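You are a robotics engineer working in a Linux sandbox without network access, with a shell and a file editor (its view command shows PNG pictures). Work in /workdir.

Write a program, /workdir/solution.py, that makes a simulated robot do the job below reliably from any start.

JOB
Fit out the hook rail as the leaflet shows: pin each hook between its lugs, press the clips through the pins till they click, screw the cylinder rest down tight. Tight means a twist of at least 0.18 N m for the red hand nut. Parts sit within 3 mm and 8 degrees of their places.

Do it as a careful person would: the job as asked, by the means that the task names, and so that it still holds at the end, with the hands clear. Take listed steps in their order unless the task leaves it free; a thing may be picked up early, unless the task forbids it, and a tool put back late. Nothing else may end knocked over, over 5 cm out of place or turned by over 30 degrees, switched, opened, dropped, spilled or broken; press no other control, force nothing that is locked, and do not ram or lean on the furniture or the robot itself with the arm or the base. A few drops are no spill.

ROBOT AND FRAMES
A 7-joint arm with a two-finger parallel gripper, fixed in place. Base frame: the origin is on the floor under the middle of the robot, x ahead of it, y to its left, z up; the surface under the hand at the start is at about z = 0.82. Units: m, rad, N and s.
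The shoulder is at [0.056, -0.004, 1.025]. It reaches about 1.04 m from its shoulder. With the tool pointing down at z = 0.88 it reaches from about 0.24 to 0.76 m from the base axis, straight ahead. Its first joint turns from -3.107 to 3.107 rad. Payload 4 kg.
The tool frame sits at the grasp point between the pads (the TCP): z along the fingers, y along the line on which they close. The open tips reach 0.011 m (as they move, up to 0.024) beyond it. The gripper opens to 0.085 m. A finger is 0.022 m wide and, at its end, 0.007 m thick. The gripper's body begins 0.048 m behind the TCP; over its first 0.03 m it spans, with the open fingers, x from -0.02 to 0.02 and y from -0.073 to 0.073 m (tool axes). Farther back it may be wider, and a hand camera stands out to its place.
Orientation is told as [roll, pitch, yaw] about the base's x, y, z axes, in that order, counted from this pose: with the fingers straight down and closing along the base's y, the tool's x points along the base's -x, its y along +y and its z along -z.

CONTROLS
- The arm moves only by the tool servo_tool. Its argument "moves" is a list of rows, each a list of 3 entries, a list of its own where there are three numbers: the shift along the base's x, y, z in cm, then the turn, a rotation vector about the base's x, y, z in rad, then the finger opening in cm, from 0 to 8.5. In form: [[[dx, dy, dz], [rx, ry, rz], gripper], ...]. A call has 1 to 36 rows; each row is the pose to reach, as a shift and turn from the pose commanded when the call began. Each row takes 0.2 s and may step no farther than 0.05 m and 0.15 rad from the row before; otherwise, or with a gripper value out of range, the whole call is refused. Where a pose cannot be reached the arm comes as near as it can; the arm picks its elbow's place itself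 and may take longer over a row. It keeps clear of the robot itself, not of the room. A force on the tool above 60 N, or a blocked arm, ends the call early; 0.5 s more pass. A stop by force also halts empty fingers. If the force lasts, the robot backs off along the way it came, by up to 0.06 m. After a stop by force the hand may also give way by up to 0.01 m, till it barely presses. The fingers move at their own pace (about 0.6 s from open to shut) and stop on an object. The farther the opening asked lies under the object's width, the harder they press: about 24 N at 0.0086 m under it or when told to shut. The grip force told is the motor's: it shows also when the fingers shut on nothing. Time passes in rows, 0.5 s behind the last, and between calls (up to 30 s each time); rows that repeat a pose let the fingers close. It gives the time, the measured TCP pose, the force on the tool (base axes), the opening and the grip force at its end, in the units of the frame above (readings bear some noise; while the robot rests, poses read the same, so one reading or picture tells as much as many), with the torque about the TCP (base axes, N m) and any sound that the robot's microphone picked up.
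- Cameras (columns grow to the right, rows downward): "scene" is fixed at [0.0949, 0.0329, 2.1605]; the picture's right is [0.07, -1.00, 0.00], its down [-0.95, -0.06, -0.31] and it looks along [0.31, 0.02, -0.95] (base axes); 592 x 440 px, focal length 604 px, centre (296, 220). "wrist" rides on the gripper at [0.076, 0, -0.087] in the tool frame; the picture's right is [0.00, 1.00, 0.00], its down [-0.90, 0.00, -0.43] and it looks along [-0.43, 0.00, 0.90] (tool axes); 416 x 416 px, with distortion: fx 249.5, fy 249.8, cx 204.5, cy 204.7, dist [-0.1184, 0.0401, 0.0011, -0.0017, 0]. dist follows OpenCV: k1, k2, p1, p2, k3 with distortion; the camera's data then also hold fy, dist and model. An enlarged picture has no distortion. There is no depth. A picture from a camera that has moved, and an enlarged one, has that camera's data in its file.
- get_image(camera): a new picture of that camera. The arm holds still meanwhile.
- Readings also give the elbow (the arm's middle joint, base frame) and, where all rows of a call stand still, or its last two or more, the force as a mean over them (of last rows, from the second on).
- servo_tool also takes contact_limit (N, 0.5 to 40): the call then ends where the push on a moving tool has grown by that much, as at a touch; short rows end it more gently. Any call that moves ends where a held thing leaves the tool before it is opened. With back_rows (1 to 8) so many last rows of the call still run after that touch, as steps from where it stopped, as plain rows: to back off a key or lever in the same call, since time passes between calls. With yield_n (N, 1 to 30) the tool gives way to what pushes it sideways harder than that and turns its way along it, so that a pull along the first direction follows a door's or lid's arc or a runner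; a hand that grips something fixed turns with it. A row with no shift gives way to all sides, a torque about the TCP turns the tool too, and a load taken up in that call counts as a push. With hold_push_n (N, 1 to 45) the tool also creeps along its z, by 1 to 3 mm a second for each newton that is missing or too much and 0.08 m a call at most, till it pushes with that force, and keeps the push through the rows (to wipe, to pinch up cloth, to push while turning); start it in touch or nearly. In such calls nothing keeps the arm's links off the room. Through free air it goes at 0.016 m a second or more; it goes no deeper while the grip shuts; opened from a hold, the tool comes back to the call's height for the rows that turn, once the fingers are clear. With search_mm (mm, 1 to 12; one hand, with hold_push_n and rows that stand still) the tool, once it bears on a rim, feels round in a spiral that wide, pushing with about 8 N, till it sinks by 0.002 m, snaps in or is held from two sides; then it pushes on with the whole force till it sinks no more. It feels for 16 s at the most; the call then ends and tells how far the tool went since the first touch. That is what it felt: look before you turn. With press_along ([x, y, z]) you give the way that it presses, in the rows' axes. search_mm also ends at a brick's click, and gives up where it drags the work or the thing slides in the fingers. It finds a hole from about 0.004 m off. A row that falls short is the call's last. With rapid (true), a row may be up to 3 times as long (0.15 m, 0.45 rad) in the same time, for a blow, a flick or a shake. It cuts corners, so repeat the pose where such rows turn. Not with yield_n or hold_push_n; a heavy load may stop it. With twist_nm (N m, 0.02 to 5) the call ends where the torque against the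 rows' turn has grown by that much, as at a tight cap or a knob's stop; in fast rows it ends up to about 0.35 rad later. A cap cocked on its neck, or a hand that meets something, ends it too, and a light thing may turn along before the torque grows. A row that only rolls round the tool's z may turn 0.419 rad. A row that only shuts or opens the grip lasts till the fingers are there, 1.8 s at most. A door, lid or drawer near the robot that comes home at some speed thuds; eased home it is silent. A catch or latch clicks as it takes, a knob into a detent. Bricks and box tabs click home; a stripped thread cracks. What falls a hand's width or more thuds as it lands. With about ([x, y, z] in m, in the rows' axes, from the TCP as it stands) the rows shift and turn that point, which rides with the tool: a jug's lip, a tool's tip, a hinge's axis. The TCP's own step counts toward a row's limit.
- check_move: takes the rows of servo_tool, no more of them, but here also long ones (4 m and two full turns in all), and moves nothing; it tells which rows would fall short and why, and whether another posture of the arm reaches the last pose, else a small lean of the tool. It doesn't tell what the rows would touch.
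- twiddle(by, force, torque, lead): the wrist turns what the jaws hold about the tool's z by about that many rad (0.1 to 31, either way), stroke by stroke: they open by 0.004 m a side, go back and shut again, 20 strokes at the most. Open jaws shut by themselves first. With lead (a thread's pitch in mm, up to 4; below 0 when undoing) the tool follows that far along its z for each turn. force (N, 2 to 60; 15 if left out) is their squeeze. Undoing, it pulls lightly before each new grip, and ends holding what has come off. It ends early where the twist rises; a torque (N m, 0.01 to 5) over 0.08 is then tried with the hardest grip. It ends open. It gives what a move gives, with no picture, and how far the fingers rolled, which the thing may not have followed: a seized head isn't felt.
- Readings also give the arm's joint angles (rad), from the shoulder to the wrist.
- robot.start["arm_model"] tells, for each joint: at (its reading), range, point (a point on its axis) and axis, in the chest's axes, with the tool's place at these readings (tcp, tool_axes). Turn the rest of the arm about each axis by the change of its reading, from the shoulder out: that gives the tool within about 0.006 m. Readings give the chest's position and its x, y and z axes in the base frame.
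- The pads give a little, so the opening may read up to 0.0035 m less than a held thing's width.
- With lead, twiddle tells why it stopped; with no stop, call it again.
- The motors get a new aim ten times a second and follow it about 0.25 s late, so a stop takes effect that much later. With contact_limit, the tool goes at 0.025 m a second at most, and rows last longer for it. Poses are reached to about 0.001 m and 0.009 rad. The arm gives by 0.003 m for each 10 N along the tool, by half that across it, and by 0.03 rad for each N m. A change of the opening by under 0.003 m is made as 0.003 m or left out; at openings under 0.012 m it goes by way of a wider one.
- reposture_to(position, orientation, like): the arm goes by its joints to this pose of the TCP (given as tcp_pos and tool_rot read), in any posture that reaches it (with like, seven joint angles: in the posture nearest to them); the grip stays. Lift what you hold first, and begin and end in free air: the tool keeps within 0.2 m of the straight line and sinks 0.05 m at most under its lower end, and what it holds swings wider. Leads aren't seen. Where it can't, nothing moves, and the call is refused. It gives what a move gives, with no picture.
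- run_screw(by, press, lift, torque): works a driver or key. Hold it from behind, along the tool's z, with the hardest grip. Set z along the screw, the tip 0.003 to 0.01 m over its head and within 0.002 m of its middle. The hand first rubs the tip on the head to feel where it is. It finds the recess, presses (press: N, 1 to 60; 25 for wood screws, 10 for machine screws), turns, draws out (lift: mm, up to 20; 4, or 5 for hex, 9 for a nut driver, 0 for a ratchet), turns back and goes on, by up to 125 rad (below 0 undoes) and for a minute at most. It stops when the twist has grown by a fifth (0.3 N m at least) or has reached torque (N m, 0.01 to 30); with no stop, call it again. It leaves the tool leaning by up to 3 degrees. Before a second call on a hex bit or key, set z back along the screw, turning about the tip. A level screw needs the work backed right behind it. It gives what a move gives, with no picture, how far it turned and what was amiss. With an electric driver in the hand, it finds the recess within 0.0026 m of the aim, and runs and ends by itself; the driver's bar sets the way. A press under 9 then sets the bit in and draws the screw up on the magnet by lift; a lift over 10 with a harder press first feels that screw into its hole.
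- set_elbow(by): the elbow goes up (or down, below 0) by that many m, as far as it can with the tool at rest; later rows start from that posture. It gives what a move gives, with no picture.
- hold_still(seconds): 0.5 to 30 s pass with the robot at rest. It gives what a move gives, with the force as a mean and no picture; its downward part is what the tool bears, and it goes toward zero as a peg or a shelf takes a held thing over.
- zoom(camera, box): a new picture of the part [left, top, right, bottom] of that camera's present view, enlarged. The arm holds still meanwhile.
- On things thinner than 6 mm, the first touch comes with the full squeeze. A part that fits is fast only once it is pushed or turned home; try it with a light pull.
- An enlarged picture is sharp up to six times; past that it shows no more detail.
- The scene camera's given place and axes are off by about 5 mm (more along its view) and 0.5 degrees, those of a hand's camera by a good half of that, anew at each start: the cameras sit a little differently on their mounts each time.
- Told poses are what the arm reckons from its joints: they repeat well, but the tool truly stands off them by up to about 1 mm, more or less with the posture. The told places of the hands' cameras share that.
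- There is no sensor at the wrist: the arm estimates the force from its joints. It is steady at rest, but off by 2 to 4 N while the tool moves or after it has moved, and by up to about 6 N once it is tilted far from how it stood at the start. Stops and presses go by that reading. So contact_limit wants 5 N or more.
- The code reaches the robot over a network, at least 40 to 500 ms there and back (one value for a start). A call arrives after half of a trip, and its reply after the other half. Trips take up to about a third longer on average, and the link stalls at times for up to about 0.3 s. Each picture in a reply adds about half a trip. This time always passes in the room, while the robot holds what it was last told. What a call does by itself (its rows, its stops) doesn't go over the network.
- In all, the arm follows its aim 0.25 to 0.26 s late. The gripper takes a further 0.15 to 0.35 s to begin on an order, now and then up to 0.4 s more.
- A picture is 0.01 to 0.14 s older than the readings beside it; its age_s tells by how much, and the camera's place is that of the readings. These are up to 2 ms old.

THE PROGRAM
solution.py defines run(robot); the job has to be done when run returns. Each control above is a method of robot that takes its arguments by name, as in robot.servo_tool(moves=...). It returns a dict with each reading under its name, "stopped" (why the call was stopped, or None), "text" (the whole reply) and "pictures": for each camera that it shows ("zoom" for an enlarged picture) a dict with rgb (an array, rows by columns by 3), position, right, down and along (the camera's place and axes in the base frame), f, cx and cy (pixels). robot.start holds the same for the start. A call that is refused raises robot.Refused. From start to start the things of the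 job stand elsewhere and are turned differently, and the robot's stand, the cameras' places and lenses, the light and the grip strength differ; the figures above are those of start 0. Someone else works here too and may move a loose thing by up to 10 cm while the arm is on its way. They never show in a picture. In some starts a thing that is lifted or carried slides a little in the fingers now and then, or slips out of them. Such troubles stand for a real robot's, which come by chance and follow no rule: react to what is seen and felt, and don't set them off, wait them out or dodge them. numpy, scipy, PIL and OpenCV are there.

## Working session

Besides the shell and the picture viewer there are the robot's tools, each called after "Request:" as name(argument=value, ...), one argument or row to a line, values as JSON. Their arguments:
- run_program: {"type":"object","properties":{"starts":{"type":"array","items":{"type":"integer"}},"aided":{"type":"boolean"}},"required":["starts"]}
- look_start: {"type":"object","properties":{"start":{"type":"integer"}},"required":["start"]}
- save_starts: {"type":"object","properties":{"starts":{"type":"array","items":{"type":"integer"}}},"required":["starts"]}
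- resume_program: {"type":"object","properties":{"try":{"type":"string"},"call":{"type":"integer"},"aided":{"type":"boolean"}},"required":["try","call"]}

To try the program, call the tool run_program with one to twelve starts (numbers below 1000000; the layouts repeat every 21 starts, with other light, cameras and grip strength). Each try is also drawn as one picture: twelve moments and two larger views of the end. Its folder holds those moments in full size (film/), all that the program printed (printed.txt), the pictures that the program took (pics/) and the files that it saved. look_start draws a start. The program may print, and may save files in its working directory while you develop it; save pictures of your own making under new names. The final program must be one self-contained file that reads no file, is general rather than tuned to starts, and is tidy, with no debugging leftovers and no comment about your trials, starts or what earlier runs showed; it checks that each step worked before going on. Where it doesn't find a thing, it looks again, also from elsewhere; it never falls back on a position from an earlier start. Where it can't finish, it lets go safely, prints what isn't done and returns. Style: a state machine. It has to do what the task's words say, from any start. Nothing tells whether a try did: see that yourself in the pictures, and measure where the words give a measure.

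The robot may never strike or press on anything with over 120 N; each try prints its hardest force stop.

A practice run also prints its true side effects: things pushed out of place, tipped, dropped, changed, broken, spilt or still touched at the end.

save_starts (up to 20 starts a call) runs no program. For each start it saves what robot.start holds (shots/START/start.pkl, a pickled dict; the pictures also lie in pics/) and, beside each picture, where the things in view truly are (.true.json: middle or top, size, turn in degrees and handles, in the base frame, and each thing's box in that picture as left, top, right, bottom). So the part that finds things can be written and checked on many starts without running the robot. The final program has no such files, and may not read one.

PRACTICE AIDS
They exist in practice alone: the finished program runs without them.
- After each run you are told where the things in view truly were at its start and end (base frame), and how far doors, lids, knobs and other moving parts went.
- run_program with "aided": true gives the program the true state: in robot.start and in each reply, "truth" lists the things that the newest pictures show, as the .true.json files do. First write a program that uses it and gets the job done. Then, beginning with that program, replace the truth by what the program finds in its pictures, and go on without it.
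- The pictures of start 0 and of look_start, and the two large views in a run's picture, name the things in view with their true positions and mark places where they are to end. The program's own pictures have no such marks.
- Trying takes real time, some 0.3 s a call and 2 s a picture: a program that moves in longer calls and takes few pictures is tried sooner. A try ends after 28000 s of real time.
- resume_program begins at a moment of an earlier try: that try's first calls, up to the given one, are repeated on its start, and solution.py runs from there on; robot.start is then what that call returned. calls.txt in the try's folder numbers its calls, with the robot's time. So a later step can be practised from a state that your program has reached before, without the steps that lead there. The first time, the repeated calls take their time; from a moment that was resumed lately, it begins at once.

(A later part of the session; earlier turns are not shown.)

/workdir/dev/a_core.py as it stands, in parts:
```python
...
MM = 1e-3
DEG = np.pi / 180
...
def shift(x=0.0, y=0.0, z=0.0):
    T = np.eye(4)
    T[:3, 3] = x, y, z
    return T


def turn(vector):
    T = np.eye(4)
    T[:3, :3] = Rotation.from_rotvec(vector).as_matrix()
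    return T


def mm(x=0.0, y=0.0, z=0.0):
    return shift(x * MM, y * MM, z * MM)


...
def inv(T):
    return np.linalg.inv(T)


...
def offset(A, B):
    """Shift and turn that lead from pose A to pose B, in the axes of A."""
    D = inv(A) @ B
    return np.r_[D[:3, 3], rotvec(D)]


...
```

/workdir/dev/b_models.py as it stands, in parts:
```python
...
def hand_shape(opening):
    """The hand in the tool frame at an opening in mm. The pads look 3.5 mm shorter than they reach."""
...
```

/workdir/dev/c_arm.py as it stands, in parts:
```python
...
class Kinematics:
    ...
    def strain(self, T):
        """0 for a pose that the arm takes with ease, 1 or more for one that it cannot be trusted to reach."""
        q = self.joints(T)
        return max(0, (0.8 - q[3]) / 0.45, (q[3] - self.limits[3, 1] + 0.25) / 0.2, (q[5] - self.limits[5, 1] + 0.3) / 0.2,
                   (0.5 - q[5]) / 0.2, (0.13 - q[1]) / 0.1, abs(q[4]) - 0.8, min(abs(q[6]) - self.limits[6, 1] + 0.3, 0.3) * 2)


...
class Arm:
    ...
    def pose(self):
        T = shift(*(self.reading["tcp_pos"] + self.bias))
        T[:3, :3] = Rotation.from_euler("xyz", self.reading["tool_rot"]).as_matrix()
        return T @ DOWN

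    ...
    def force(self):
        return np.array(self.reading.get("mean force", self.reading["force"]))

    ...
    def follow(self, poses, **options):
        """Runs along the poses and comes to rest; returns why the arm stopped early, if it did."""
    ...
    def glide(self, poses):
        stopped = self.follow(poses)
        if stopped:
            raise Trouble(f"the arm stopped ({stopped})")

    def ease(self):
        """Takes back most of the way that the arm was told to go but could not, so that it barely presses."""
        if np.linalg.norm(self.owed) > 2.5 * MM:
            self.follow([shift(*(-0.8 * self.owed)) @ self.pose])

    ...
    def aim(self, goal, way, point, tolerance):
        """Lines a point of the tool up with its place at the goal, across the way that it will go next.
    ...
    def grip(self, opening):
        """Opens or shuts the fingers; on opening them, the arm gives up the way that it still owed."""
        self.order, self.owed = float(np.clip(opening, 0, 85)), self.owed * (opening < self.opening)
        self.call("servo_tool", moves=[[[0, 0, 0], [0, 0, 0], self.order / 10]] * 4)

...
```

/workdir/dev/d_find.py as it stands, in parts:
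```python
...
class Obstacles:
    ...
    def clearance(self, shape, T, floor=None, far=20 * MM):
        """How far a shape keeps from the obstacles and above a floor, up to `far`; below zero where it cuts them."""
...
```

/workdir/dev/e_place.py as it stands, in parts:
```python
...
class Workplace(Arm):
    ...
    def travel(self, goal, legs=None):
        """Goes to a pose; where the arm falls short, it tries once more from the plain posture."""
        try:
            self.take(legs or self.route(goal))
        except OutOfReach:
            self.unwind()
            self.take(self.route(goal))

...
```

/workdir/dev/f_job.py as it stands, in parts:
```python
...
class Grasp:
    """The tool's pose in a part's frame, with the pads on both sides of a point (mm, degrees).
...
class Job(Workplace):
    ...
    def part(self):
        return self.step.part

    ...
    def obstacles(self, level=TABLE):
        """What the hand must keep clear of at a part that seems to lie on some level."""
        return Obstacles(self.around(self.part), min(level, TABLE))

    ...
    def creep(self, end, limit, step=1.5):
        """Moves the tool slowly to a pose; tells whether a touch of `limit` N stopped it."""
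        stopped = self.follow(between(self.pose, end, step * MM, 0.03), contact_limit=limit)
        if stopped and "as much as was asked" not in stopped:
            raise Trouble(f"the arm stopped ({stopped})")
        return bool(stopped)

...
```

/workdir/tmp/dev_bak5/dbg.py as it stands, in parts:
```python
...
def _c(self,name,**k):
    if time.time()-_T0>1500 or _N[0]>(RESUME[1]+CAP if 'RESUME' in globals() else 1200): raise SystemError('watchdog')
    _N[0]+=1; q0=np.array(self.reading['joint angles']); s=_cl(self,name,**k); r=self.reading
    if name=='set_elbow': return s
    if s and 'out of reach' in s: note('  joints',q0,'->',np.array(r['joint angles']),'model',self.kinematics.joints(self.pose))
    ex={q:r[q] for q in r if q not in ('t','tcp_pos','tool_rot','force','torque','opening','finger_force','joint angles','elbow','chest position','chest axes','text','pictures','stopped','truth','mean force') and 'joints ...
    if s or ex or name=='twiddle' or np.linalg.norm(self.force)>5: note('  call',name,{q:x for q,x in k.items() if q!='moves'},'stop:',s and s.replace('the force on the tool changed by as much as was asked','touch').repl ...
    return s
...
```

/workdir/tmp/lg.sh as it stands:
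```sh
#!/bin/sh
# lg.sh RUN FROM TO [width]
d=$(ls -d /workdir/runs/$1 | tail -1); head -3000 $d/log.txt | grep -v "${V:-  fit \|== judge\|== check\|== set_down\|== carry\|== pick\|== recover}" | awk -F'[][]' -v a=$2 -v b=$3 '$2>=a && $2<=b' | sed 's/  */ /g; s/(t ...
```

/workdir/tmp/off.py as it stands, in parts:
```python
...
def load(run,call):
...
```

```bash
cd /workdir; sed -i "s/'truth','mean force')/'truth','mean force','stops so far')/" dev/dbg.py; V="stop: None {'stops so far': [0-9]*} \|  fit \|== judge\|== check\|== set_down\|== carry\|== pick\|== recover" tmp/lg.sh 042_start18 0 20 190 | head -30;  V="stop: None {'stops so far': [0-9]*} \|  fit \|== judge\|== check\|== set_down\|== carry\|== pick\|== recover" tmp/lg.sh 042_start18 230 400 190 | head -60
```

```text
[0] == survey t 0
[1] {} stop: row 2: the arm was blocked (arm near the robot's body) {'stops so far': 1} F [ 1. 1.5 -0.4] w 85.2
[1] !! TROUBLE the arm cannot rise
[1] == survey t 1
[2] {} stop: row 2: the arm was blocked (arm near the robot's body) {'stops so far': 2} F [ 1.1 0.6 -1. ] w 85.2
[2] !! TROUBLE the arm cannot rise
[2] == survey t 2
[3] {} stop: row 1: the arm was blocked (arm near the robot's body) {'stops so far': 3} F [ 0.6 1.7 -1.3] w 85.2
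[3] !! TROUBLE the arm cannot rise
[3] == survey t 3
[4] {} stop: row 2: the arm was blocked (arm near the robot's body) {'stops so far': 4} F [ 0.4 1. -1.6] w 85.2
[4] !! TROUBLE the arm cannot rise
[4] == survey t 4
[5] {} stop: row 4: the arm was blocked (arm near the robot's body) {'out of reach, approached as far as the arm can': "row 4 (row 4: the arm would meet the robot's body; short by 0.016 m an
[232] seat miss [ 0.41 -0.07 -0.01 -0.19 0.19 -0.15] fitted True
[232] == find right pin t 446
[251] seat miss [417.35 186.08 830.6 75.15 -3.37 87.21] fitted False
[251] grasp [[19, 0, 0], 10.0, 3.6, 0, 270, 45, 7.8, 3.2] gap 22 slant 44 5.3 s
[262] hold change [-0.22 -0.07 0.26 -3.66 0.38 -3.63] w 10.0 grip 22.2 q 0.71
[262] goal cost 20
[268] hold change [ 0.44 -0.26 -0.35 -0.46 -0.54 0.86] w 10.0 grip 21.6 q 0.65
[268] goal cost 20
[270] {'cl': 5} stop: row 11: touch {'stops so far': 5} F [ 0.7 -0.3 3.4] w 10.0
[270] part vs goal [-1.42 -0.19 -0.05 -0.26 -0.11 0.22]
[281] seat miss [134.34 481.31 830.07 48.16 -89.89 14.5 ] fitted False
[281] grasp [[19, 0, 0], 10.0, 3.0, 0, 315, 75, 6.5, 4.5] gap 22 slant 15 3.2 s
[289] hold change [-0.15 -0.45 0.27 -0.59 -0.1 -0.02] w 10.0 grip 21.5 q 0.7
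[289] goal cost 20
[293] hold change [ 0.01 -0.02 0.11 -0.15 0.04 -0.39] w 10.0 grip 22.2 q 0.73
[293] goal cost 20
[297] part vs goal [-1.42 -0.52 0.03 0.08 0.26 0.04]
[305] seat miss [ 135.32 479.78 830.03 149.04 -89.71 -160.04] fitted False
[305] grasp [[19, 0, 0], 10.0, 3.6, 0, 0, 45, 7.8, 3.2] gap 22 slant 45 2.3 s
[314] hold change [ 0. -0.54 -0.29 -0.65 -0.56 0.51] w 10.0 grip 22.0 q 0.67
[314] goal cost 10
[319] hold change [-0.36 0.31 0.38 0.71 -0.07 -0.58] w 10.0 grip 22.2 q 0.68
[319] goal cost 10
[322] part vs goal [-0.33 0.25 -2.72 -0.21 0.14 -0.07]
[330] seat miss [117.27 479.94 826.06 -0.01 2.19 -0.54] fitted False
[330] grasp [[-4.9, 0.0, 0.0], 22.0, 1.0, 0, 0, -3, 10, 4.5] gap 34 slant 1 0.2 s
[339] hold change [-2.09 -0.06 2.17 0.17 -0.88 -0.89] w 22.0 grip 21.9 q 0.83
[340] {} stop: row 4: the held thing left the tool {'stops so far': 5} F [ 1.23 0.49 -0.81] w 0.0
[340] !! TROUBLE the arm stopped (stopped in row 4: the held thing left the tool)
[341] == find right pin t 675
[344] changes 344 vs 51 [(262, [239, 130]), (90, [227, 179]), (23, [251, 81])]
[352] {} stop: row 10: the arm was blocked (arm near the robot's body) {'stops so far': 6} F [1. 0.2 1.3] w 85.2
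[352] >> unwind [ 1.77 0.65 -0.09 1.35 0.38 1.56 0.62]
[353] {} stop: row 3: the arm was blocked (arm near the robot's body) {'stops so far': 7} F [1.3 0.2 1.2] w 85.2
[354] joints [ 1.77 0.63 -0.1 1.31 0.38 1.62 0.63] -> [2.05 0.76 0.53 0.71 0.07 2.06 0.99] model [1.88 0.74 0. 0.7 0.36 2.1 0.8 ]
[354] {} stop: out of reach, approached as far as the arm can {'out of reach, approached as far as the arm can': 'row 4 (row 4: joint 6 at its end (1 is at the shoulder); short by 0.028 m an
[354] !! TROUBLE the arm cannot rise
[354] == find right pin t 705
[355] joints [2.05 0.76 0.53 0.71 0.07 2.06 0.99] -> [ 2.16 0.68 0.86 0.9 -0.13 1.92 1.14] model [1.82 0.61 0. 0.88 0.29 1.95 0.8 ]
[355] {} stop: out of reach, approached as far as the arm can {'out of reach, approached as far as the arm can': "row 2 (row 2: the arm would meet the robot's body; short by 0.022 m and 0.12
[355] >> unwind [ 2.16 0.68 0.86 0.9 -0.13 1.92 1.14]
[356] joints [ 2.16 0.68 0.86 0.9 -0.13 1.92 1.14] -> [ 2.06 0.7 0.65 0.71 -0.05 2.05 1.05] model [1.85 0.67 0. 0.69 0.3 2.08 0.82]
[356] {} stop: out of reach, approached as far as the arm can {'out of reach, approached as far as the arm can': "row 1 (row 1: the arm would meet the robot's body; short by 0.012 m and 0.0 
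[357] !! TROUBLE reposture_to was refused: it found no way there; nothing moved
[357] == find right pin t 708
[358] joints [ 2.06 0.7 0.65 0.71 -0.05 2.05 1.05] -> [ 2.06 0.7 0.65 0.71 -0.05 2.05 1.05] model [1.85 0.67 0. 0.69 0.3 2.08 0.82]
[358] {} stop: out of reach, approached as far as the arm can {'out of reach, approached as far as the arm can': "row 1 (row 1: the arm would meet the robot's body; short by 0.025 m and 0.12
[358] >> unwind [ 2.06 0.7 0.65 0.71 -0.05 2.05 1.05]
[359] joints [ 2.06 0.7 0.65 0.71 -0.05 2.05 1.05] -> [ 2.06 0.7 0.65 0.71 -0.05 2.05 1.05] model [1.85 0.67 0. 0.69 0.3 2.08 0.82]
[359] {} stop: out of reach, approached as far as the arm can {'out of reach, approached as far as the arm can': 'row 1 (row 1: joint 6 at its end (1 is at the shoulder); short by 0.036 m an
[360] !! TROUBLE reposture_to was refused: it found no way there; nothing moved
[360] == find right pin t 710
[361] joints [ 2.06 0.7 0.65 0.71 -0.05 2.05 1.05] -> [ 2.06 0.7 0.65 0.71 -0.05 2.05 1.05] model [1.85 0.67 0. 0.69 0.3 2.08 0.82]
[361] {} stop: out of reach, approached as far as the arm can {'out of reach, approached as far as the arm can': "row 1 (row 1: the arm would meet the robot's body; short by 0.025 m and 0.12
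[361] >> unwind [ 2.06 0.7 0.65 0.71 -0.05 2.05 1.05]
[362] joints [ 2.06 0.7 0.65 0.71 -0.05 2.05 1.05] -> [ 2.06 0.7 0.65 0.71 -0.05 2.05 1.05] model [1.85 0.67 0. 0.69 0.3 2.08 0.82]
[362] {} stop: out of reach, approached as far as the arm can {'out of reach, approached as far as the arm can': 'row 1 (row 1: joint 6 at its end (1 is at the shoulder); short by 0.036 m an
[363] !! TROUBLE reposture_to was refused: it found no way there; nothing moved
[363] == find right pin t 711
[364] joints [ 2.06 0.7 0.65 0.71 -0.05 2.05 1.05] -> [ 2.06 0.7 0.65 0.71 -0.05 2.05 1.05] model [1.85 0.67 0. 0.69 0.3 2.08 0.82]
```

```bash
cd /workdir; grep -H -B4 "snap" runs/04[02]*/log.txt runs/039*/log.txt | grep -o "start[0-9]*\|heard\|F \[[^]]*\]" | tr '\n' ' ' | sed 's/start/\nstart/g' | awk '{print}' | python3 -c "
import sys,re
out={}
for l in sys.stdin:
    m=re.match(r'(start\d+)',l)
    if not m: continue
    f=re.findall(r'F \[([^]]*)\]',l)
    if f: out.setdefault(m.group(1),[]).append(f[0].split()[2]+('*|' if 'heard' in l else ''))
for k,v in out.items(): print(k,' '.join(v))
"; grep -H "grip [0-9]" runs/04[02]*/log.txt | awk '{split($1,a,"/"); print a[2], $(NF-2)}' | sort | awk '{s[$1]=s[$1]" "$2} END{for(k in s) print k, s[k]}' | cut -c1-200
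```

```text
start10 4.89 10.91 13.86*| 1.1 11.83 12.82*|
start11 0.7 10.35 12.81*| 0.9 12.77 12.5*|
start13 0.8 11.75 12.96*| -0.1 12.06 13.12*|
start7 10.16 13.02 14.94*| 1. 12.49 13.29*|
start9 11.39 14.36 15.09*|
start12 9.67 12.25 14.39 15.69*| 10.28 12.8 13.9*|
start14 11.61 13.77*| 0.4 11.19 13.84*|
start15 6.51 9.94 11.68 13.9 14.86*| 0.6 11.35 11.81*|
start16 9.93 12.07 11.85 11.8*|
start17 10.26 11.66 14.21 15.19*| 7.39 10.37 13.24 14.78*|
start18 8.97 11.15 12.3 12.2*|
start2 5.81 11.67 14.57 16.41*| 7.36 11.86 12.18*| 1.5*| 11.14 13.97*|
start3 10.45 13.14 15.42 17.51*| 11.59 12.96 14.82*|
start6 10.49 12.97 13.16*| 10.38 13.14 14.5 15.15*|
start8 9.44 10.64 13.05 12.74*| 10.21 12.67 13.61*|
042_start18  21.2 21.5 21.5 21.5 21.6 21.7 21.7 21.9 21.9 22.0 22.0 22.2 22.2 22.2 22.3
040_start7  31.4 31.4 34.1 34.2 34.4 34.4 34.5 34.5 34.6 34.6 34.6 34.6 34.6 34.6 34.7 34.8 34.8 34.8 34.8 34.9 34.9 34.9 34.9 34.9 35.0 35.0 35.0 35.0 35.1
040_start13  39.3 39.9 43.2 43.3 43.4 43.4 43.4 43.5 43.6 43.6 43.7 43.7 43.8 43.8 43.8 43.9 43.9 43.9 43.9 43.9 43.9 44.0 44.3
040_start9  0.0 16.0 16.5 16.5 16.6 19.9 20.1 20.1 20.2 20.3 20.4 20.5 20.8 21.2 21.4 21.4 42.4 42.4 42.4 42.5 42.5 42.6 42.6 42.7 42.7 42.8 42.8 42.8 42.8 42.9 42.9 42.9 42.9 42.9 43.0 43.1 43.1 43.1
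042_start12  17.1 17.5 17.6 18.0 27.8 28.1 31.2 31.3 31.3 31.5 31.6 31.7 31.7 31.8 31.8 31.8 31.8 31.8 31.9 31.9 32.0 32.1 32.1 32.2 32.2 32.3
042_start14  16.6 17.8 21.1 21.3 37.3 38.8 39.1 42.2 42.5 42.6 42.6 42.6 42.6 42.7 42.7 42.7 42.8 42.8 42.8 42.8 42.8 42.9 43.0 43.0 43.0 43.0 43.0 43.0 43.1 43.2 43.2 43.3 43.4
042_start15  21.4 21.7 24.1 24.3 24.5 24.5 24.6 24.6 24.7 24.7 24.8 24.9 24.9 25.0 25.0 25.1
042_start16  22.5 22.5 22.5 22.5 22.6 22.6 22.7 22.7 22.8 22.9 22.9 22.9 22.9 22.9 23.0 23.0 23.0 23.0 23.1 23.1 23.1 23.1 23.2 23.2 23.4
040_start10  36.5 36.8 39.3 39.5 39.5 39.5 39.5 39.7 39.7 39.8 39.8 39.8 39.9 39.9 39.9 40.0 40.0 40.0
042_start17  30.7 31.1 34.3 34.3 34.4 34.5 34.5 34.6 34.6 34.7 34.7 34.8 34.8 34.9 34.9 34.9 34.9 35.0 35.0 35.1 35.1 35.1 35.3
040_start11  37.7 38.1 40.9 41.2 41.4 41.4 41.5 41.6 41.6 41.6 41.7 41.7 41.8 41.8 41.8 41.9 41.9 42.0 42.0 42.0 42.2 42.2 42.2
```

```bash
cd /workdir; grep -ln "straddle\|EXPERIMENT" dev/* tmp/*.py tmp/*/* 2>/dev/null | head; ls runs | head -60 | tr '\n' ' '; cat dev/res.sh; grep -l "snap" runs/0[012]*/printed.txt runs/0[012]*/log.txt 2>/dev/null | head -20
```

```text
dev/dbg.py
tmp/x.py
tmp/dev_bak1/dbg.py
tmp/dev_bak2/dbg.py
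tmp/dev_bak3/dbg.py
tmp/dev_bak4/dbg.py
tmp/dev_bak5/dbg.py
002_start1 003_start5 004_start0 005_start0 006_start0 007_start0 008_start0 009_start1 009_start11 009_start14 009_start15 009_start17 009_start18 009_start2 009_start3 009_start4 009_start5 009_start6 009_start8 010_start0 011_start0 012_start0 013_start8 014_start8 015_start0 016_start0 017_start0 018_start0 019_start0 020_start0 021_start0 022_start0 023_start0 024_start0 025_start0 025_start8 026_start0 026_start8 027_start1 027_start2 027_start3 027_start4 027_start5 027_start8 028_start3 029_start3 030_start0 030_start10 030_start7 030_start9 031_start1 031_start2 031_start3 031_start5 031_start8 032_start8 033_start8 034_start3 035_start8 036_start8 #!/bin/sh
# res.sh RUNPREFIX CALL [extra files]
cd /workdir; d=$(ls -d /workdir/runs/$1* | tail -1); echo "RESUME=('$d',$2)" > tmp/res.py; shift; shift; dev/mk.sh dev/dbg.py tmp/res.py "$@"; echo $d
runs/020_start0/printed.txt
runs/021_start0/printed.txt
runs/025_start0/log.txt
runs/026_start0/log.txt
runs/027_start1/log.txt
runs/027_start3/log.txt
runs/027_start4/log.txt
runs/027_start5/log.txt
```

```bash
cd /workdir; for r in 017 018 019 020 021 022 023 024; do echo "--- $r"; tail -22 runs/${r}_start0/printed.txt | cut -c1-170 | sed 's/  */ /g'; done | head -150
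```

```text
--- 017
start 13.6 [-0.6 -1.5 -1. ] 0.0212 None {'arm_model': {'at': [-0.71244, 0.41853, -1.20969, 1.37654, 0.3906, 1.60605, 2.68938], 'range': [[-3.05433, 3.05433], [-2.19911, 2
down 2.5 [ 0.8 -0.5 -1. ] 0.0212 None {} [None] []
3 0.6 [ 0. -0.6 3.4] 0.0212 None {} [None] []
6 0.1 [ 0.5 -1. 5.3] 0.0212 None {} [None] []
9 -2.9 [ 2.1 -0.8 7.7] 0.0208 None {} [None] []
12 -3.0 [ 1.8 -0.7 12. ] 0.0208 None {} [None] []
16 -3.1 [ 1.4 -0.7 16.2] 0.0208 None {} [None] []
20 -3.2 [ 0.7 -1. 20.2] 0.0208 None {} [None] []
25 -3.5 [-0.5 -1.4 25.6] 0.0208 None {} [None] []
--- 018
down 2.9 [ 0.2 -0.9 -0.9] 0.0212 None {} [([0.625, 0.185, 0.901], 3, [0.891, 0.91]), ([0.614, -0.2, 0.845], 2, [0.836, 0.854]), ([0.635, 0.171, 0.913], 3, [0.889, 0.938])
3 0.8 [-0.7 -0.4 3.1] 0.0212 None {} [([0.625, 0.186, 0.901], 4, [0.891, 0.911]), ([0.614, -0.2, 0.845], 2, [0.836, 0.854]), ([0.636, 0.171, 0.911], 3, [0.887, 0.936]), 
6 0.4 [-1. -0.5 5.7] 0.0212 None {} [([0.625, 0.186, 0.901], 6, [0.89, 0.912]), ([0.614, -0.2, 0.845], 2, [0.836, 0.854]), ([0.636, 0.171, 0.911], 3, [0.886, 0.935]), (
9 -2.5 [ 1. -1.2 5.7] 0.0212 None {} [([0.625, 0.186, 0.901], 6, [0.89, 0.912]), ([0.614, -0.2, 0.845], 2, [0.836, 0.854]), ([0.636, 0.171, 0.909], 10, [0.884, 0.935]),
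16 -3.2 [-0.4 -1.7 16.1] 0.0208 None {} [([0.625, 0.186, 0.901], 7, [0.89, 0.913]), ([0.614, -0.2, 0.845], 2, [0.836, 0.854]), ([0.636, 0.171, 0.909], 11, [0.883, 0.935])
25 -3.5 [-1.1 -2.3 25.4] 0.0208 None {} [([0.625, 0.186, 0.901], 9, [0.889, 0.913]), ([0.614, -0.2, 0.845], 2, [0.836, 0.854]), ([0.637, 0.171, 0.909], 11, [0.883, 0.935]
35 -3.5 [-3.3 -3. 35. ] 0.0208 None {} [([0.625, 0.186, 0.901], 14, [0.888, 0.914]), ([0.614, -0.2, 0.845], 2, [0.836, 0.854]), ([0.637, 0.171, 0.909], 11, [0.883, 0.934
t: 371.1
tcp_pos: [0.6405, 0.1646, 0.9365]
tool_rot: [0.04, -0.187, 1.569]
force: [-3.3, -3.0, 35.0]
mean force: [-3.02, -2.96, 32.97]
torque: [0.34, 0.55, 0.16]
opening: 0.0208
finger_force: 24.0
joint angles: [0.365, 0.81, 0.424, 1.047, -0.499, 1.388, -1.52]
elbow: [0.3478, 0.104, 1.3129]
joints allow a turn about the tool's z of: [1.745, -5.236]
chest position: [-0.0007, -0.0004, 1.0248]
chest axes: [[1.0, 0.0, 0.0008], [0.0, 1.0, 0.0002], [-0.0008, -0.0002, 1.0]]
up -3.1 [ 1.6 -1.5 16.9] 0.0208 None {} [([0.625, 0.186, 0.901], 15, [0.888, 0.914]), ([0.614, -0.2, 0.845], 2, [0.836, 0.854]), ([0.637, 0.172, 0.909], 10, [0.883, 0.935
open -3.6 [-1.5 0.1 -0.1] 0.0328 None {} [([0.625, 0.187, 0.901], 3, [0.891, 0.91]), ([0.614, -0.2, 0.845], 2, [0.836, 0.854]), ([0.636, 0.173, 0.911], 9, [0.885, 0.936]
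--- 019
start [0. 0. 0.] [ 0. 3.1 -1.2] 0.0216 None {} [([0.624, 0.186, 0.902], 1)]
0 [-0.1 0. 0.1] [ 0.4 5.2 -2. ] 0.0216 None {} [([0.624, 0.186, 0.902], 1)]
1 [-0.1 -0.1 0.2] [ 0.9 7.5 -2.6] 0.0216 None {} [([0.624, 0.186, 0.902], 1)]
2 [-0.2 -0.3 0.1] [ 1.5 9.8 -3.3] 0.0216 None {} [([0.624, 0.186, 0.902], 0)]
3 [-0.2 -0.4 0.2] [ 2.2 12.4 -3.6] 0.0216 None {} [([0.624, 0.185, 0.902], 0)]
4 [-0.1 -0.6 0. ] [ 2.9 14.7 -3.9] 0.0216 None {} [([0.624, 0.185, 0.902], 0)]
5 [-0.1 -0.6 0. ] [ 3.2 15.9 -4.1] 0.022 None {} [([0.624, 0.185, 0.902], 0)]
6 [ 0. -0.9 0. ] [ 3.3 18.2 -4.4] 0.0216 None {} [([0.624, 0.185, 0.902], 0)]
open [ 0.1 -1. 0.1] [-0.4 0. -0.1] 0.0328 None {} [([0.625, 0.186, 0.901], 3)]
--- 020
at [636.4 161.1 931.8] [-0.2 -0.1 -0.6] 0.0331 None {} [([0.625, 0.186, 0.901], 3, -90.0), ([0.636, 0.171, 0.911], 9, -91.0)]
shut [636.4 161.5 932.2] [ 0.4 -0.5 -0.6] 0.0212 None {} [([0.625, 0.186, 0.901], 2, -90.0), ([0.635, 0.171, 0.912], 2, -90.0)]
4 [636.8 161.5 931.6] [-0.3 -0.6 4.5] 0.0212 None {} [([0.625, 0.186, 0.901], 4, -89.0), ([0.636, 0.171, 0.911], 2, -90.0)]
8 [636.7 161.6 931.1] [-1. -0.6 7.6] 0.0212 None {} [([0.625, 0.186, 0.901], 5, -89.0), ([0.636, 0.171, 0.911], 2, -90.0)]
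12 [636.8 161.5 930.7] [-1.2 -0.1 11.6] 0.0212 None {} [([0.625, 0.186, 0.901], 6, -89.0), ([0.636, 0.171, 0.91], 2, -90.0)]
18 [636.4 161.4 925.7] [-5.1 -1.4 15.4] 0.0212 None {'heard': 'snap'} [([0.625, 0.186, 0.901], 5, -88.0), ([0.636, 0.171, 0.91], 4, -90.0)]
25 [636.1 161.3 924.8] [-7.1 -2.2 26. ] 0.0208 None {} [([0.625, 0.186, 0.901], 5, -88.0), ([0.636, 0.171, 0.91], 4, -90.0)]
35 [636.1 161.3 924.4] [-9.6 -1.8 35.8] 0.0208 None {} [([0.625, 0.186, 0.901], 5, -88.0), ([0.636, 0.171, 0.91], 4, -90.0)]
up [635.6 161.2 925.1] [-0.6 1.6 -0.2] 0.0208 None {} [([0.625, 0.186, 0.901], 3, -88.0), ([0.635, 0.171, 0.91], 3, -90.0)]
up [636.6 160.9 932.6] [-1.4 0.4 -1.8] 0.0208 None {'heard': 'pop'} [([0.625, 0.186, 0.901], 0, -87.0), ([0.636, 0.171, 0.918], 2, -90.0)]
--- 021
1.5 18.8 0.0212
1.0 23.6 0.0212
0.5 23.2 0.0212
0.2 23.7 0.0212
0 23.4 0.0212
0 932.1 [-0.8, -0.5, 2.3] None
1 931.8 [-1.4, -0.5, 5.1] None
2 931.5 [-2.0, -0.8, 7.9] None
3 931.3 [-1.3, -0.9, 9.3] None
4 931.0 [-2.3, -0.3, 10.7] None
5 930.6 [-1.7, -1.0, 11.7] None
6 929.7 [-3.4, -1.5, 12.7] snap
7 929.7 [-4.0, -1.6, 14.1] None
8 928.5 [-4.4, -1.5, 14.6] None
9 927.6 [-4.2, -1.7, 15.0] None
10 926.5 [-4.0, -0.9, 14.7] None
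11 925.5 [-4.6, -1.2, 15.2] None
end [636.6 161.2 925.5] [-4.6 -1.2 15.2] 0.0212 None {} [([0.625, 0.186, 0.901], 4, -88.0), ([0.636, 0.171, 0.91], 4, -89.0)]
--- 022
w [637.6 165.1 968.2] [ 1. -0.4 -1.9] 0.01 None {} [([0.625, 0.186, 0.901], 3, -90.0), ([0.636, 0.171, 0.911], 9, -91.0)]
at [636.7 165.1 958.1] [-1.1 -0.6 -1.1] 0.01 None {} [([0.625, 0.186, 0.901], 3, -90.0), ([0.636, 0.171, 0.911], 9, -91.0)]
0 [637.4 164.7 956.6] [ 0.1 -1. 1.9] 0.0104 None {} [([0.625, 0.186, 0.901], 6, -91.0), ([0.636, 0.171, 0.91], 10, -90.0)]
1 [637.7 164.3 956.1] [1.1, -0.8, 2.3] None
2 [638.3 164.5 955.1] [1.8, -1.7, 4.9] None
3 [638.4 163.7 954.5] [ 2.8 -1.3 6.6] 0.0108 None {} [([0.625, 0.186, 0.901], 11, -92.0), ([0.637, 0.171, 0.909], 15, -89.0)]
4 [638.6 163.8 954.2] [3.8, -1.6, 7.9] None
5 [639.6 164.1 953.7] [4.7, -1.6, 10.1] None
6 [640.4 163.8 952.9] [ 6.1 -1.7 12.1] 0.0112 None {} [([0.625, 0.186, 0.901], 14, -92.0), ([0.637, 0.171, 0.908], 20, -89.0)]
7 [641.4 163.5 952.1] [7.1, -2.2, 12.8] None
8 [642.1 163.5 951.2] [8.8, -1.7, 15.3] None
9 [642.9 163. 950.2] [ 9.4 -1.1 15.9] 0.012 None {} [([0.625, 0.186, 0.902], 17, -92.0), ([0.638, 0.171, 0.907], 26, -89.0)]
10 [643.4 162.8 949.8] [10.6, -0.9, 17.4] None
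--- 023
at [640.5 164.9 953.5] [-1.4 -1.5 0. ] 0.0123 None {} [([0.625, 0.186, 0.901], 7, -91.0), ([0.636, 0.172, 0.909], 12, -84.0)]
upright [636.6 165.5 955.1] [ 1.4 -1.5 2.6] 0.0123 None {} [([0.625, 0.186, 0.901], 6, -92.0), ([0.635, 0.173, 0.91], 8, -84.0)]
0 [636.2 165.7 954.7] [ 2.9 -1. 4.7] 0.0127 None {} [([0.625, 0.186, 0.901], 6, -92.0), ([0.635, 0.173, 0.91], 8, -84.0)]
2 [637.3 165.3 953.6] [ 5.6 -1. 7.4] 0.0133 None {} [([0.625, 0.186, 0.901], 6, -92.0), ([0.635, 0.173, 0.909], 10, -84.0)]
4 [637.6 164.8 952.9] [ 6.7 -1.9 12.6] 0.0137 None {} [([0.625, 0.186, 0.901], 6, -92.0), ([0.636, 0.173, 0.909], 11, -85.0)]
6 [638.6 165.2 951.4] [ 9. -2. 14.6] 0.0148 None {} [([0.625, 0.186, 0.901], 6, -93.0), ([0.635, 0.173, 0.909], 11, -84.0)]
8 [638.3 165. 951.4] [ 9.6 -1.2 19.2] 0.0144 None {} [([0.625, 0.186, 0.901], 6, -93.0), ([0.635, 0.173, 0.909], 11, -85.0)]
10 [638. 165.4 951.1] [ 9.4 -1.3 23.7] 0.0148 None {} [([0.625, 0.186, 0.901], 6, -92.0), ([0.635, 0.173, 0.909], 11, -84.0)]
--- 024
[0.005, 0.005, 1.569]
rail 0 reach 24.0 [-0.5, -1.6, -0.6] 0.0
rail 1.6 reach 24.4 [0.7, -1.2, -1.1] 0.016
nut 0 reach 24.0 [0.0, -0.7, 0.6] 0.0
rest plate 0 reach 23.9 [-0.1, -0.4, -0.8] 0.0
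table 0 reach 24.1 [-0.1, -0.6, 0.3] 0.0
table 2.2 reach 24.2 [-0.8, -1.8, -1.0] 0.022
```

```bash
cd /workdir; cat > tmp/x.py <<'E'

def truth(j):
    r=j.robot.get_image(camera='scene'); c=j.part.centre
    out=[]
    for t in r['truth']:
        if 'middle' in t and np.linalg.norm(np.array(t['middle'])-c)<0.03 and ('clip' in t.get('name','') or 'pin' in t.get('name','')): out.append({k:v for k,v in t.items() if k not in('box','size')})
    return out
def straddle(j,w,dy,roll=0,side=5,lean=10,top=27):
    seat=j.seat(j.step).pose
    g=Grasp((0,9.45+dy,37.8),w,0,180,roll,-lean,side,-np.sqrt(10.6**2-(w/2)**2)-1.3)
    T=seat@g.tool; print('straddle',w,dy,roll,'room',j.obstacles().clearance(hand_shape(w),T)/MM,'strain',j.kinematics.strain(T))
    j.grip(w); j.travel(shift(z=0.03)@T); j.aim(shift(z=0.008)@T,-Z,np.zeros(3),0.4)
    print('touch',j.creep(shift(z=-0.006)@T,5,1)); j.heard=''
    for k in range(14):
        miss=T[:3,3]-j.pose[:3,3]; R=seat[:3,:3]
        print(k,(-miss@R/MM).round(1),(j.force@R).round(1),round(j.opening,1),j.heard)
        if j.heard or j.force[2]>top: break
        j.follow([shift(miss[0],miss[1],-1.5*MM)@j.pose])
    print(truth(j))
    j.ease(); j.glide([shift(z=0.02)@j.pose]); print(truth(j)); return j.heard
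def EXPERIMENT(j):
    print(truth(j))
    for a in ((12,0),(12,-2.5),(12,-5)):
        if straddle(j,*a): break
E
dev/res.sh 042_start16 481 tmp/x.py
```

```text
/workdir/runs/042_start16
```

Request:
resume_program(
  try="042_start16",
  call=481,
  aided=true,
)

```text
start 16: the program ran to its end; ended at 1035 s after 66 calls; force stops 0; side effects: none; picture: runs/043_start16/film.png
truly, at the start (base frame, m): cylinder hook middle [0.057, 0.512, 0.873], turned -80.0 degrees; clevis pin middle [0.275, 0.228, 0.831], turned -51.0 degrees; hose hook middle [0.047, 0.577, 0.865], turned -80.0 degrees; clevis pin middle [0.379, 0.246, 0.845], turned 81.0 degrees; cylinder rest middle [0.262, 0.437, 0.828], turned 14.0 degrees; hitch clip middle [0.431, 0.224, 0.852], turned -9.0 degrees; hitch clip middle [0.439, 0.279, 0.852], turned -9.0 degrees; red hand nut middle [0.185, 0.329, 0.83], turned 23.0 degrees; pin block middle [0.379, 0.25, 0.832], turned -9.0 degrees
truly, at the end (base frame, m): cylinder hook middle [0.267, 0.534, 0.931], turned -45.0 degrees; clevis pin middle [0.418, 0.395, 0.901], turned 133.0 degrees; hose hook middle [0.415, 0.387, 0.923], turned -46.0 degrees; clevis pin middle [0.275, 0.539, 0.901], turned -43.0 degrees; cylinder rest middle [0.262, 0.437, 0.828], turned 14.0 degrees; hitch clip middle [0.401, 0.397, 0.91], turned 139.0 degrees; red hand nut middle [0.185, 0.329, 0.83], turned 23.0 degrees; leaflet middle [0.467, 0.608, 0.953], turned -54.0 degrees; pin block middle [0.379, 0.25, 0.832], turned -9.0 degrees; hook block middle [0.06, 0.546, 0.829], turned -80.0 degrees
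[]
straddle 12 0 0 room 9.305946912750466 strain 0
touch True
0 [-0.2 -0.2  4. ] [-0.3  0.3 -2.3] 12.3 
1 [0.8 0.4 3.2] [ 0.9 -0.3 -2. ] 12.3 
2 [-0.1 -0.2  2.1] [ 0.3 -2.3 -2.2] 12.3 
3 [ 0.2 -0.2 -0.2] [ 1.  -0.5 -1.8] 12.3 
4 [-0.7  0.5 -1.1] [ 2.8 -2.9 -1.2] 12.3 
5 [ 0.3  0.1 -2.1] [ 1.7 -2.1  1.5] 12.3 
6 [ 0.3  0.4 -2.9] [ 1.5 -1.   1.4] 12.7 
7 [-0.1  0.4 -3.4] [ 1.5 -0.   3.4] 12.7 
8 [ 0.8  0.  -3.6] [-0.1  1.7  5.1] 13.3 
9 [ 0.1  0.2 -3.8] [-0.2  2.5  5.7] 13.3 
10 [-0.2  0.6 -4.3] [0.  4.6 8.3] 13.7 
11 [-0.2  0.2 -4.7] [ 0.4  6.5 11.5] 14.0 
12 [-0.   0.5 -5. ] [ 0.4  7.1 13.5] 14.0 
13 [ 0.3 -0.4 -4.8] [ 1.4  8.8 16.7] 14.4 
[]
[]
straddle 12 -2.5 0 room 9.311039770913203 strain 0
touch True
0 [-0.2  0.8 -2. ] [1.3 0.1 0.7] 12.3 
1 [-0.  -1.  -1.4] [0.1 1.4 2.8] 12.7 
2 [ 0.2 -0.5 -2. ] [0.1 1.8 4.6] 12.7 
3 [ 0.4  0.8 -2.9] [-0.3  2.5  7. ] 13.3 
4 [-0.1  0.2 -2.8] [0.2 3.1 8.8] 13.7 
5 [ 0.3  0.2 -2.9] [ 0.3  3.4 10. ] 13.7 
6 [-0.4  0.3 -3. ] [ 0.8  4.  11.4] 13.7 
7 [ 0.1  0.3 -3.2] [-0.5  4.2 14.6] 14.0 
8 [ 0.1  0.1 -3.2] [-0.2  5.1 16.3] 14.0 
9 [ 0.2 -0.1 -3.3] [-0.3  6.1 19.1] 14.4 
10 [ 0.2  0.2 -3.6] [-0.3  6.6 21. ] 14.4 
11 [ 0.3  0.3 -3.7] [-0.3  7.1 22.6] 14.4 
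12 [ 0.1  0.1 -3.8] [ 0.1  8.6 25.7] 14.8 
13 [-0.2 -0.  -3.9] [ 0.   9.2 27.4] 15.2 
[]
[]
straddle 12 -5 0 room 9.31613262907586 strain 0
touch True
0 [ 0.3  0.4 -1.3] [-2.1 -0.9 -0.2] 12.3 
1 [-0.2 -0.2 -1.7] [0.2 0.2 2.1] 12.3 
2 [-0.   0.2 -2.1] [-0.2  1.1  3.1] 12.7 
3 [ 0.2 -0.1 -2.2] [0.6 1.3 4.2] 12.7 
4 [-0.2  0.6 -2.6] [0.3 1.3 6.2] 13.3 
5 [-0.1  0.  -2.7] [0.1 2.6 9.5] 13.3 
6 [ 0.9  0.4 -2.9] [-0.4  2.5 10. ] 13.7 
7 [ 0.1 -0.1 -3. ] [ 0.8  3.  12.3] 13.7 
8 [ 0.1 -0.1 -3.1] [ 0.4  3.5 15.5] 13.7 
9 [-0.1  0.1 -3.2] [ 0.5  3.5 16.8] 13.7 
10 [ 0.2 -0.3 -3.3] [ 0.   5.1 19.8] 14.0 
11 [-0.  -0.1 -3.4] [ 0.3  4.9 21.4] 14.0 
12 [-0.2  0.1 -3.5] [ 0.3  5.2 22.8] 14.0 
13 [-0.1 -0.3 -3.6] [-0.2  6.5 26.1] 14.4 
[]
[]
```

```bash
cd /workdir; python3 -c "
import json,glob
for t in json.load(open(glob.glob('shots/14/pics/*scene.true.json')[0]))['things'][:7]: print(t)
" | cut -c1-420; ls runs/043_start16 runs/043_start16/pics | head -40; cat runs/043_start16/pics/*true* 2>/dev/null | head -c 1500
```

```text
{'name': 'cylinder hook', 'centre': [0.086, 0.491, 0.873], 'size': [0.012, 0.044, 0.091], 'yaw': -64.0, 'tilt': 0, 'foot_top_z': [0.828, 0.919], 'box': [185, 217, 210, 237]}
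{'name': 'clevis pin', 'centre': [0.406, 0.309, 0.826], 'size': [0.053, 0.022, 0.017], 'yaw': 135.0, 'tilt': 171, 'foot_top_z': [0.814, 0.839], 'box': [340, 279, 363, 296]}
{'name': 'hose hook', 'centre': [0.059, 0.551, 0.865], 'size': [0.012, 0.041, 0.075], 'yaw': -64.0, 'tilt': 0, 'foot_top_z': [0.828, 0.903], 'box': [172, 202, 196, 217]}
{'name': 'clevis pin', 'centre': [0.628, 0.271, 0.845], 'size': [0.053, 0.022, 0.017], 'yaw': 73.0, 'tilt': 2, 'foot_top_z': [0.836, 0.854], 'box': [447, 272, 458, 297]}
{'name': 'cylinder rest', 'centre': [0.249, 0.472, 0.828], 'size': [0.121, 0.063, 0.016], 'yaw': 11.0, 'tilt': 0, 'foot_top_z': [0.82, 0.836], 'box': [250, 220, 299, 253]}
{'name': 'hitch clip', 'centre': [0.676, 0.242, 0.852], 'size': [0.002, 0.021, 0.048], 'yaw': -17.0, 'tilt': 2, 'foot_top_z': [0.827, 0.876], 'box': [477, 285, 484, 298]}
{'name': 'hitch clip', 'centre': [0.692, 0.295, 0.852], 'size': [0.002, 0.021, 0.048], 'yaw': -17.0, 'tilt': 2, 'foot_top_z': [0.827, 0.876], 'box': [476, 261, 483, 273]}
runs/043_start16:
calls.txt
data.pkl
film
film.png
log.txt
pics
printed.txt
solution.py

runs/043_start16/pics:
535_zoom.json
535_zoom.png
536_scene.json
536_scene.png
555_scene.json
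555_scene.png
558_scene.json
558_scene.png
576_scene.json
576_scene.png
579_scene.json
579_scene.png
598_scene.json
598_scene.png
601_scene.json
601_scene.png
```

```bash
cd /workdir; cat > tmp/x.py <<'E'

def truth(j):
    r=j.robot.get_image(camera='wrist'); c=j.part.centre
    return [(t['name'][-4:],np.round(np.array(t['centre'])*1000).astype(int).tolist(),t['yaw'],t['tilt']) for t in r['truth'] if np.linalg.norm(np.array(t['centre'])-c)<0.04 and t['name'][-4:] in('clip',' pin')]
def deep(j,tilt,dy=0,yaw=0,pitch=0):
    seat=j.seat(j.step).pose; R=seat[:3,:3]
    g=Grasp((0,9.45,37.8),21.3,0,180,0,-7,8,15)
    T=seat@mm(0,dy,12)@turn(X*tilt*DEG)@turn(Y*pitch*DEG)@turn(Z*yaw*DEG)@mm(z=-12+1.3)@g.tool; print('deep',tilt,dy,yaw,pitch)
    j.grip(33); j.travel(T@mm(z=-30)); j.aim(T,T[:3,2],np.zeros(3),0.4); j.grip(0); j.heard=''
    for k in range(9):
        miss=T[:3,3]-j.pose[:3,3]
        print(k,(offset(seat,j.pose@inv(g.tool)@mm(z=12))/U-[0,0,12,0,0,0]).round(1),(j.force@R).round(1),round(j.opening,1),j.heard,truth(j) if k%2==0 else '')
        if j.heard or miss[2]>4*MM: break
        j.follow([shift(0,0,-(3 if k<3 else 2)*MM)@j.pose])
    j.ease(); j.grip(33); j.glide([j.pose@mm(z=-30)]); print(truth(j)); return j.heard
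def EXPERIMENT(j):
    print(truth(j))
    for a in ((0,),(4,),(8,),(-4,)):
        if deep(j,*a): break
E
dev/res.sh 042_start16 481 tmp/x.py
```

```text
/workdir/runs/042_start16
```

Request:
resume_program(
  try="042_start16",
  call=481,
  aided=true,
)

```text
start 16: the program ran to its end; ended at 1016 s after 67 calls; force stops 0; side effects: none; picture: runs/044_start16/film.png
truly, at the start (base frame, m): cylinder hook middle [0.057, 0.512, 0.873], turned -80.0 degrees; clevis pin middle [0.275, 0.228, 0.831], turned -51.0 degrees; hose hook middle [0.047, 0.577, 0.865], turned -80.0 degrees; clevis pin middle [0.379, 0.246, 0.845], turned 81.0 degrees; cylinder rest middle [0.262, 0.437, 0.828], turned 14.0 degrees; hitch clip middle [0.431, 0.224, 0.852], turned -9.0 degrees; hitch clip middle [0.439, 0.279, 0.852], turned -9.0 degrees; red hand nut middle [0.185, 0.329, 0.83], turned 23.0 degrees; pin block middle [0.379, 0.25, 0.832], turned -9.0 degrees
truly, at the end (base frame, m): cylinder hook middle [0.267, 0.534, 0.931], turned -45.0 degrees; clevis pin middle [0.423, 0.391, 0.901], turned 135.0 degrees; hose hook middle [0.416, 0.387, 0.923], turned -45.0 degrees; clevis pin middle [0.275, 0.539, 0.901], turned -43.0 degrees; cylinder rest middle [0.262, 0.437, 0.828], turned 14.0 degrees; hitch clip middle [0.405, 0.394, 0.911], turned 133.0 degrees; red hand nut middle [0.185, 0.329, 0.83], turned 23.0 degrees; pin block middle [0.379, 0.25, 0.832], turned -9.0 degrees; leaflet middle [0.467, 0.608, 0.953], turned -54.0 degrees; hook block middle [0.06, 0.546, 0.829], turned -80.0 degrees
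 -2.1] 0.0  [(' pin', [418, 395, 901], 134.0, 1), ('clip', [401, 398, 911], 137.0, 6)]
3 [ 3.9  0.4 24.   0.3  0.1 -0.1] [0.3 0.3 2.9] 0.0  
4 [ 4.2  0.7 23.5  0.3  0.1 -0.1] [0.4 1.  5.5] 0.0  [(' pin', [418, 395, 901], 133.0, 4), ('clip', [401, 398, 910], 138.0, 8)]
5 [ 4.   0.4 23.5  0.3  0.1 -0.1] [0.5 2.3 7.5] 0.0  
6 [ 4.3  0.1 23.1  0.2  0.2 -0.1] [0.9 1.8 9.3] 0.0  [(' pin', [418, 395, 901], 133.0, 5), ('clip', [401, 398, 910], 137.0, 7)]
7 [ 3.8  0.7 22.9  0.1  0.2 -0.1] [ 2.   3.4 10.7] 0.0  
8 [ 3.8  0.4 22.8  0.1  0.3 -0.2] [ 2.   4.2 14.3] 0.0  [(' pin', [418, 395, 901], 133.0, 5), ('clip', [401, 398, 909], 137.0, 7)]
[(' pin', [418, 395, 901], 134.0, 3), ('clip', [401, 397, 910], 140.0, 9)]
deep 4 0 0 0
0 [ 0.4  0.   1.6  4.1 -0.1  0.3] [ 0.7 -1.7 -1.2] 0.0  [(' pin', [423, 391, 901], 135.0, 3), ('clip', [404, 394, 911], 130.0, 8)]
1 [ 0.4 -0.1 -1.6  4.1 -0.1  0.3] [-0.3 -1.1 -1.5] 0.0  
2 [ 0.6 -0.3 -3.9  4.1 -0.1  0.3] [ 0.8 -1.5 -1.8] 0.0  [(' pin', [423, 391, 901], 135.0, 3), ('clip', [404, 394, 911], 130.0, 8)]
[(' pin', [423, 391, 901], 135.0, 3), ('clip', [404, 394, 911], 130.0, 8)]
deep 8 0 0 0
0 [ 0.1 -0.2  2.3  8.  -0.1 -0.1] [ 0.1 -1.5 -1.5] 0.0  [(' pin', [423, 391, 901], 135.0, 3), ('clip', [405, 394, 911], 133.0, 8)]
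1 [-0.  -0.2 -0.4  8.  -0.1 -0.1] [-0.1 -1.9 -1.4] 0.0  
2 [ 0.3 -0.4 -3.6  8.  -0.1 -0.1] [ 0.2 -1.3 -0.8] 0.0  [(' pin', [423, 391, 901], 135.0, 3), ('clip', [405, 394, 911], 133.0, 8)]
[(' pin', [423, 391, 901], 135.0, 3), ('clip', [405, 394, 911], 133.0, 8)]
deep -4 0 0 0
0 [ 3.6  1.6 31.6 -4.1  0.2  0.3] [ 1.6 -2.9 -3.4] 0.0  [(' pin', [423, 391, 901], 135.0, 3), ('clip', [405, 394, 911], 133.0, 8)]
1 [ 3.5  1.7 28.6 -4.1  0.2  0.3] [ 0.1 -1.4 -0.5] 0.0  
2 [ 3.7  1.7 25.1 -4.1  0.2  0.3] [-0.6 -2.4 -0.8] 0.0  [(' pin', [423, 391, 901], 135.0, 3), ('clip', [405, 394, 911], 133.0, 8)]
3 [ 3.5  1.7 22.2 -4.1  0.2  0.3] [ 0.1 -1.2 -2. ] 0.0  
4 [ 3.6  1.7 20.3 -4.1  0.2  0.3] [-1.  -0.5 -1.7] 0.0  [(' pin', [423, 391, 901], 135.0, 3), ('clip', [405, 394, 911], 133.0, 8)]
5 [ 3.7  1.7 18.3 -4.1  0.2  0.3] [ 0.8 -2.9 -1.2] 0.0  
6 [ 3.9  1.7 16.3 -4.1  0.2  0.3] [ 0.9 -2.4 -1.4] 0.0  [(' pin', [423, 391, 901], 135.0, 3), ('clip', [405, 394, 911], 133.0, 8)]
7 [ 3.7  1.6 14.2 -4.1  0.2  0.3] [ 1.9 -3.2  0.3] 0.0  
8 [ 3.7  1.5 12.3 -4.1  0.2  0.3] [ 0.5 -1.  -1.2] 0.0  [(' pin', [423, 391, 901], 135.0, 3), ('clip', [405, 394, 911], 133.0, 8)]
[(' pin', [423, 391, 901], 135.0, 3), ('clip', [405, 394, 911], 133.0, 8)]
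```

```bash
cd /workdir; sed -i 's/j.aim(T,T\[:3,2\],np.zeros(3),0.4); j.grip(0)/j.aim(T@mm(z=-25),T[:3,2],np.zeros(3),0.4); j.creep(T,8,3); j.grip(0)/' tmp/x.py; dev/res.sh 042_start16 481 tmp/x.py
```

```text
/workdir/runs/042_start16
```

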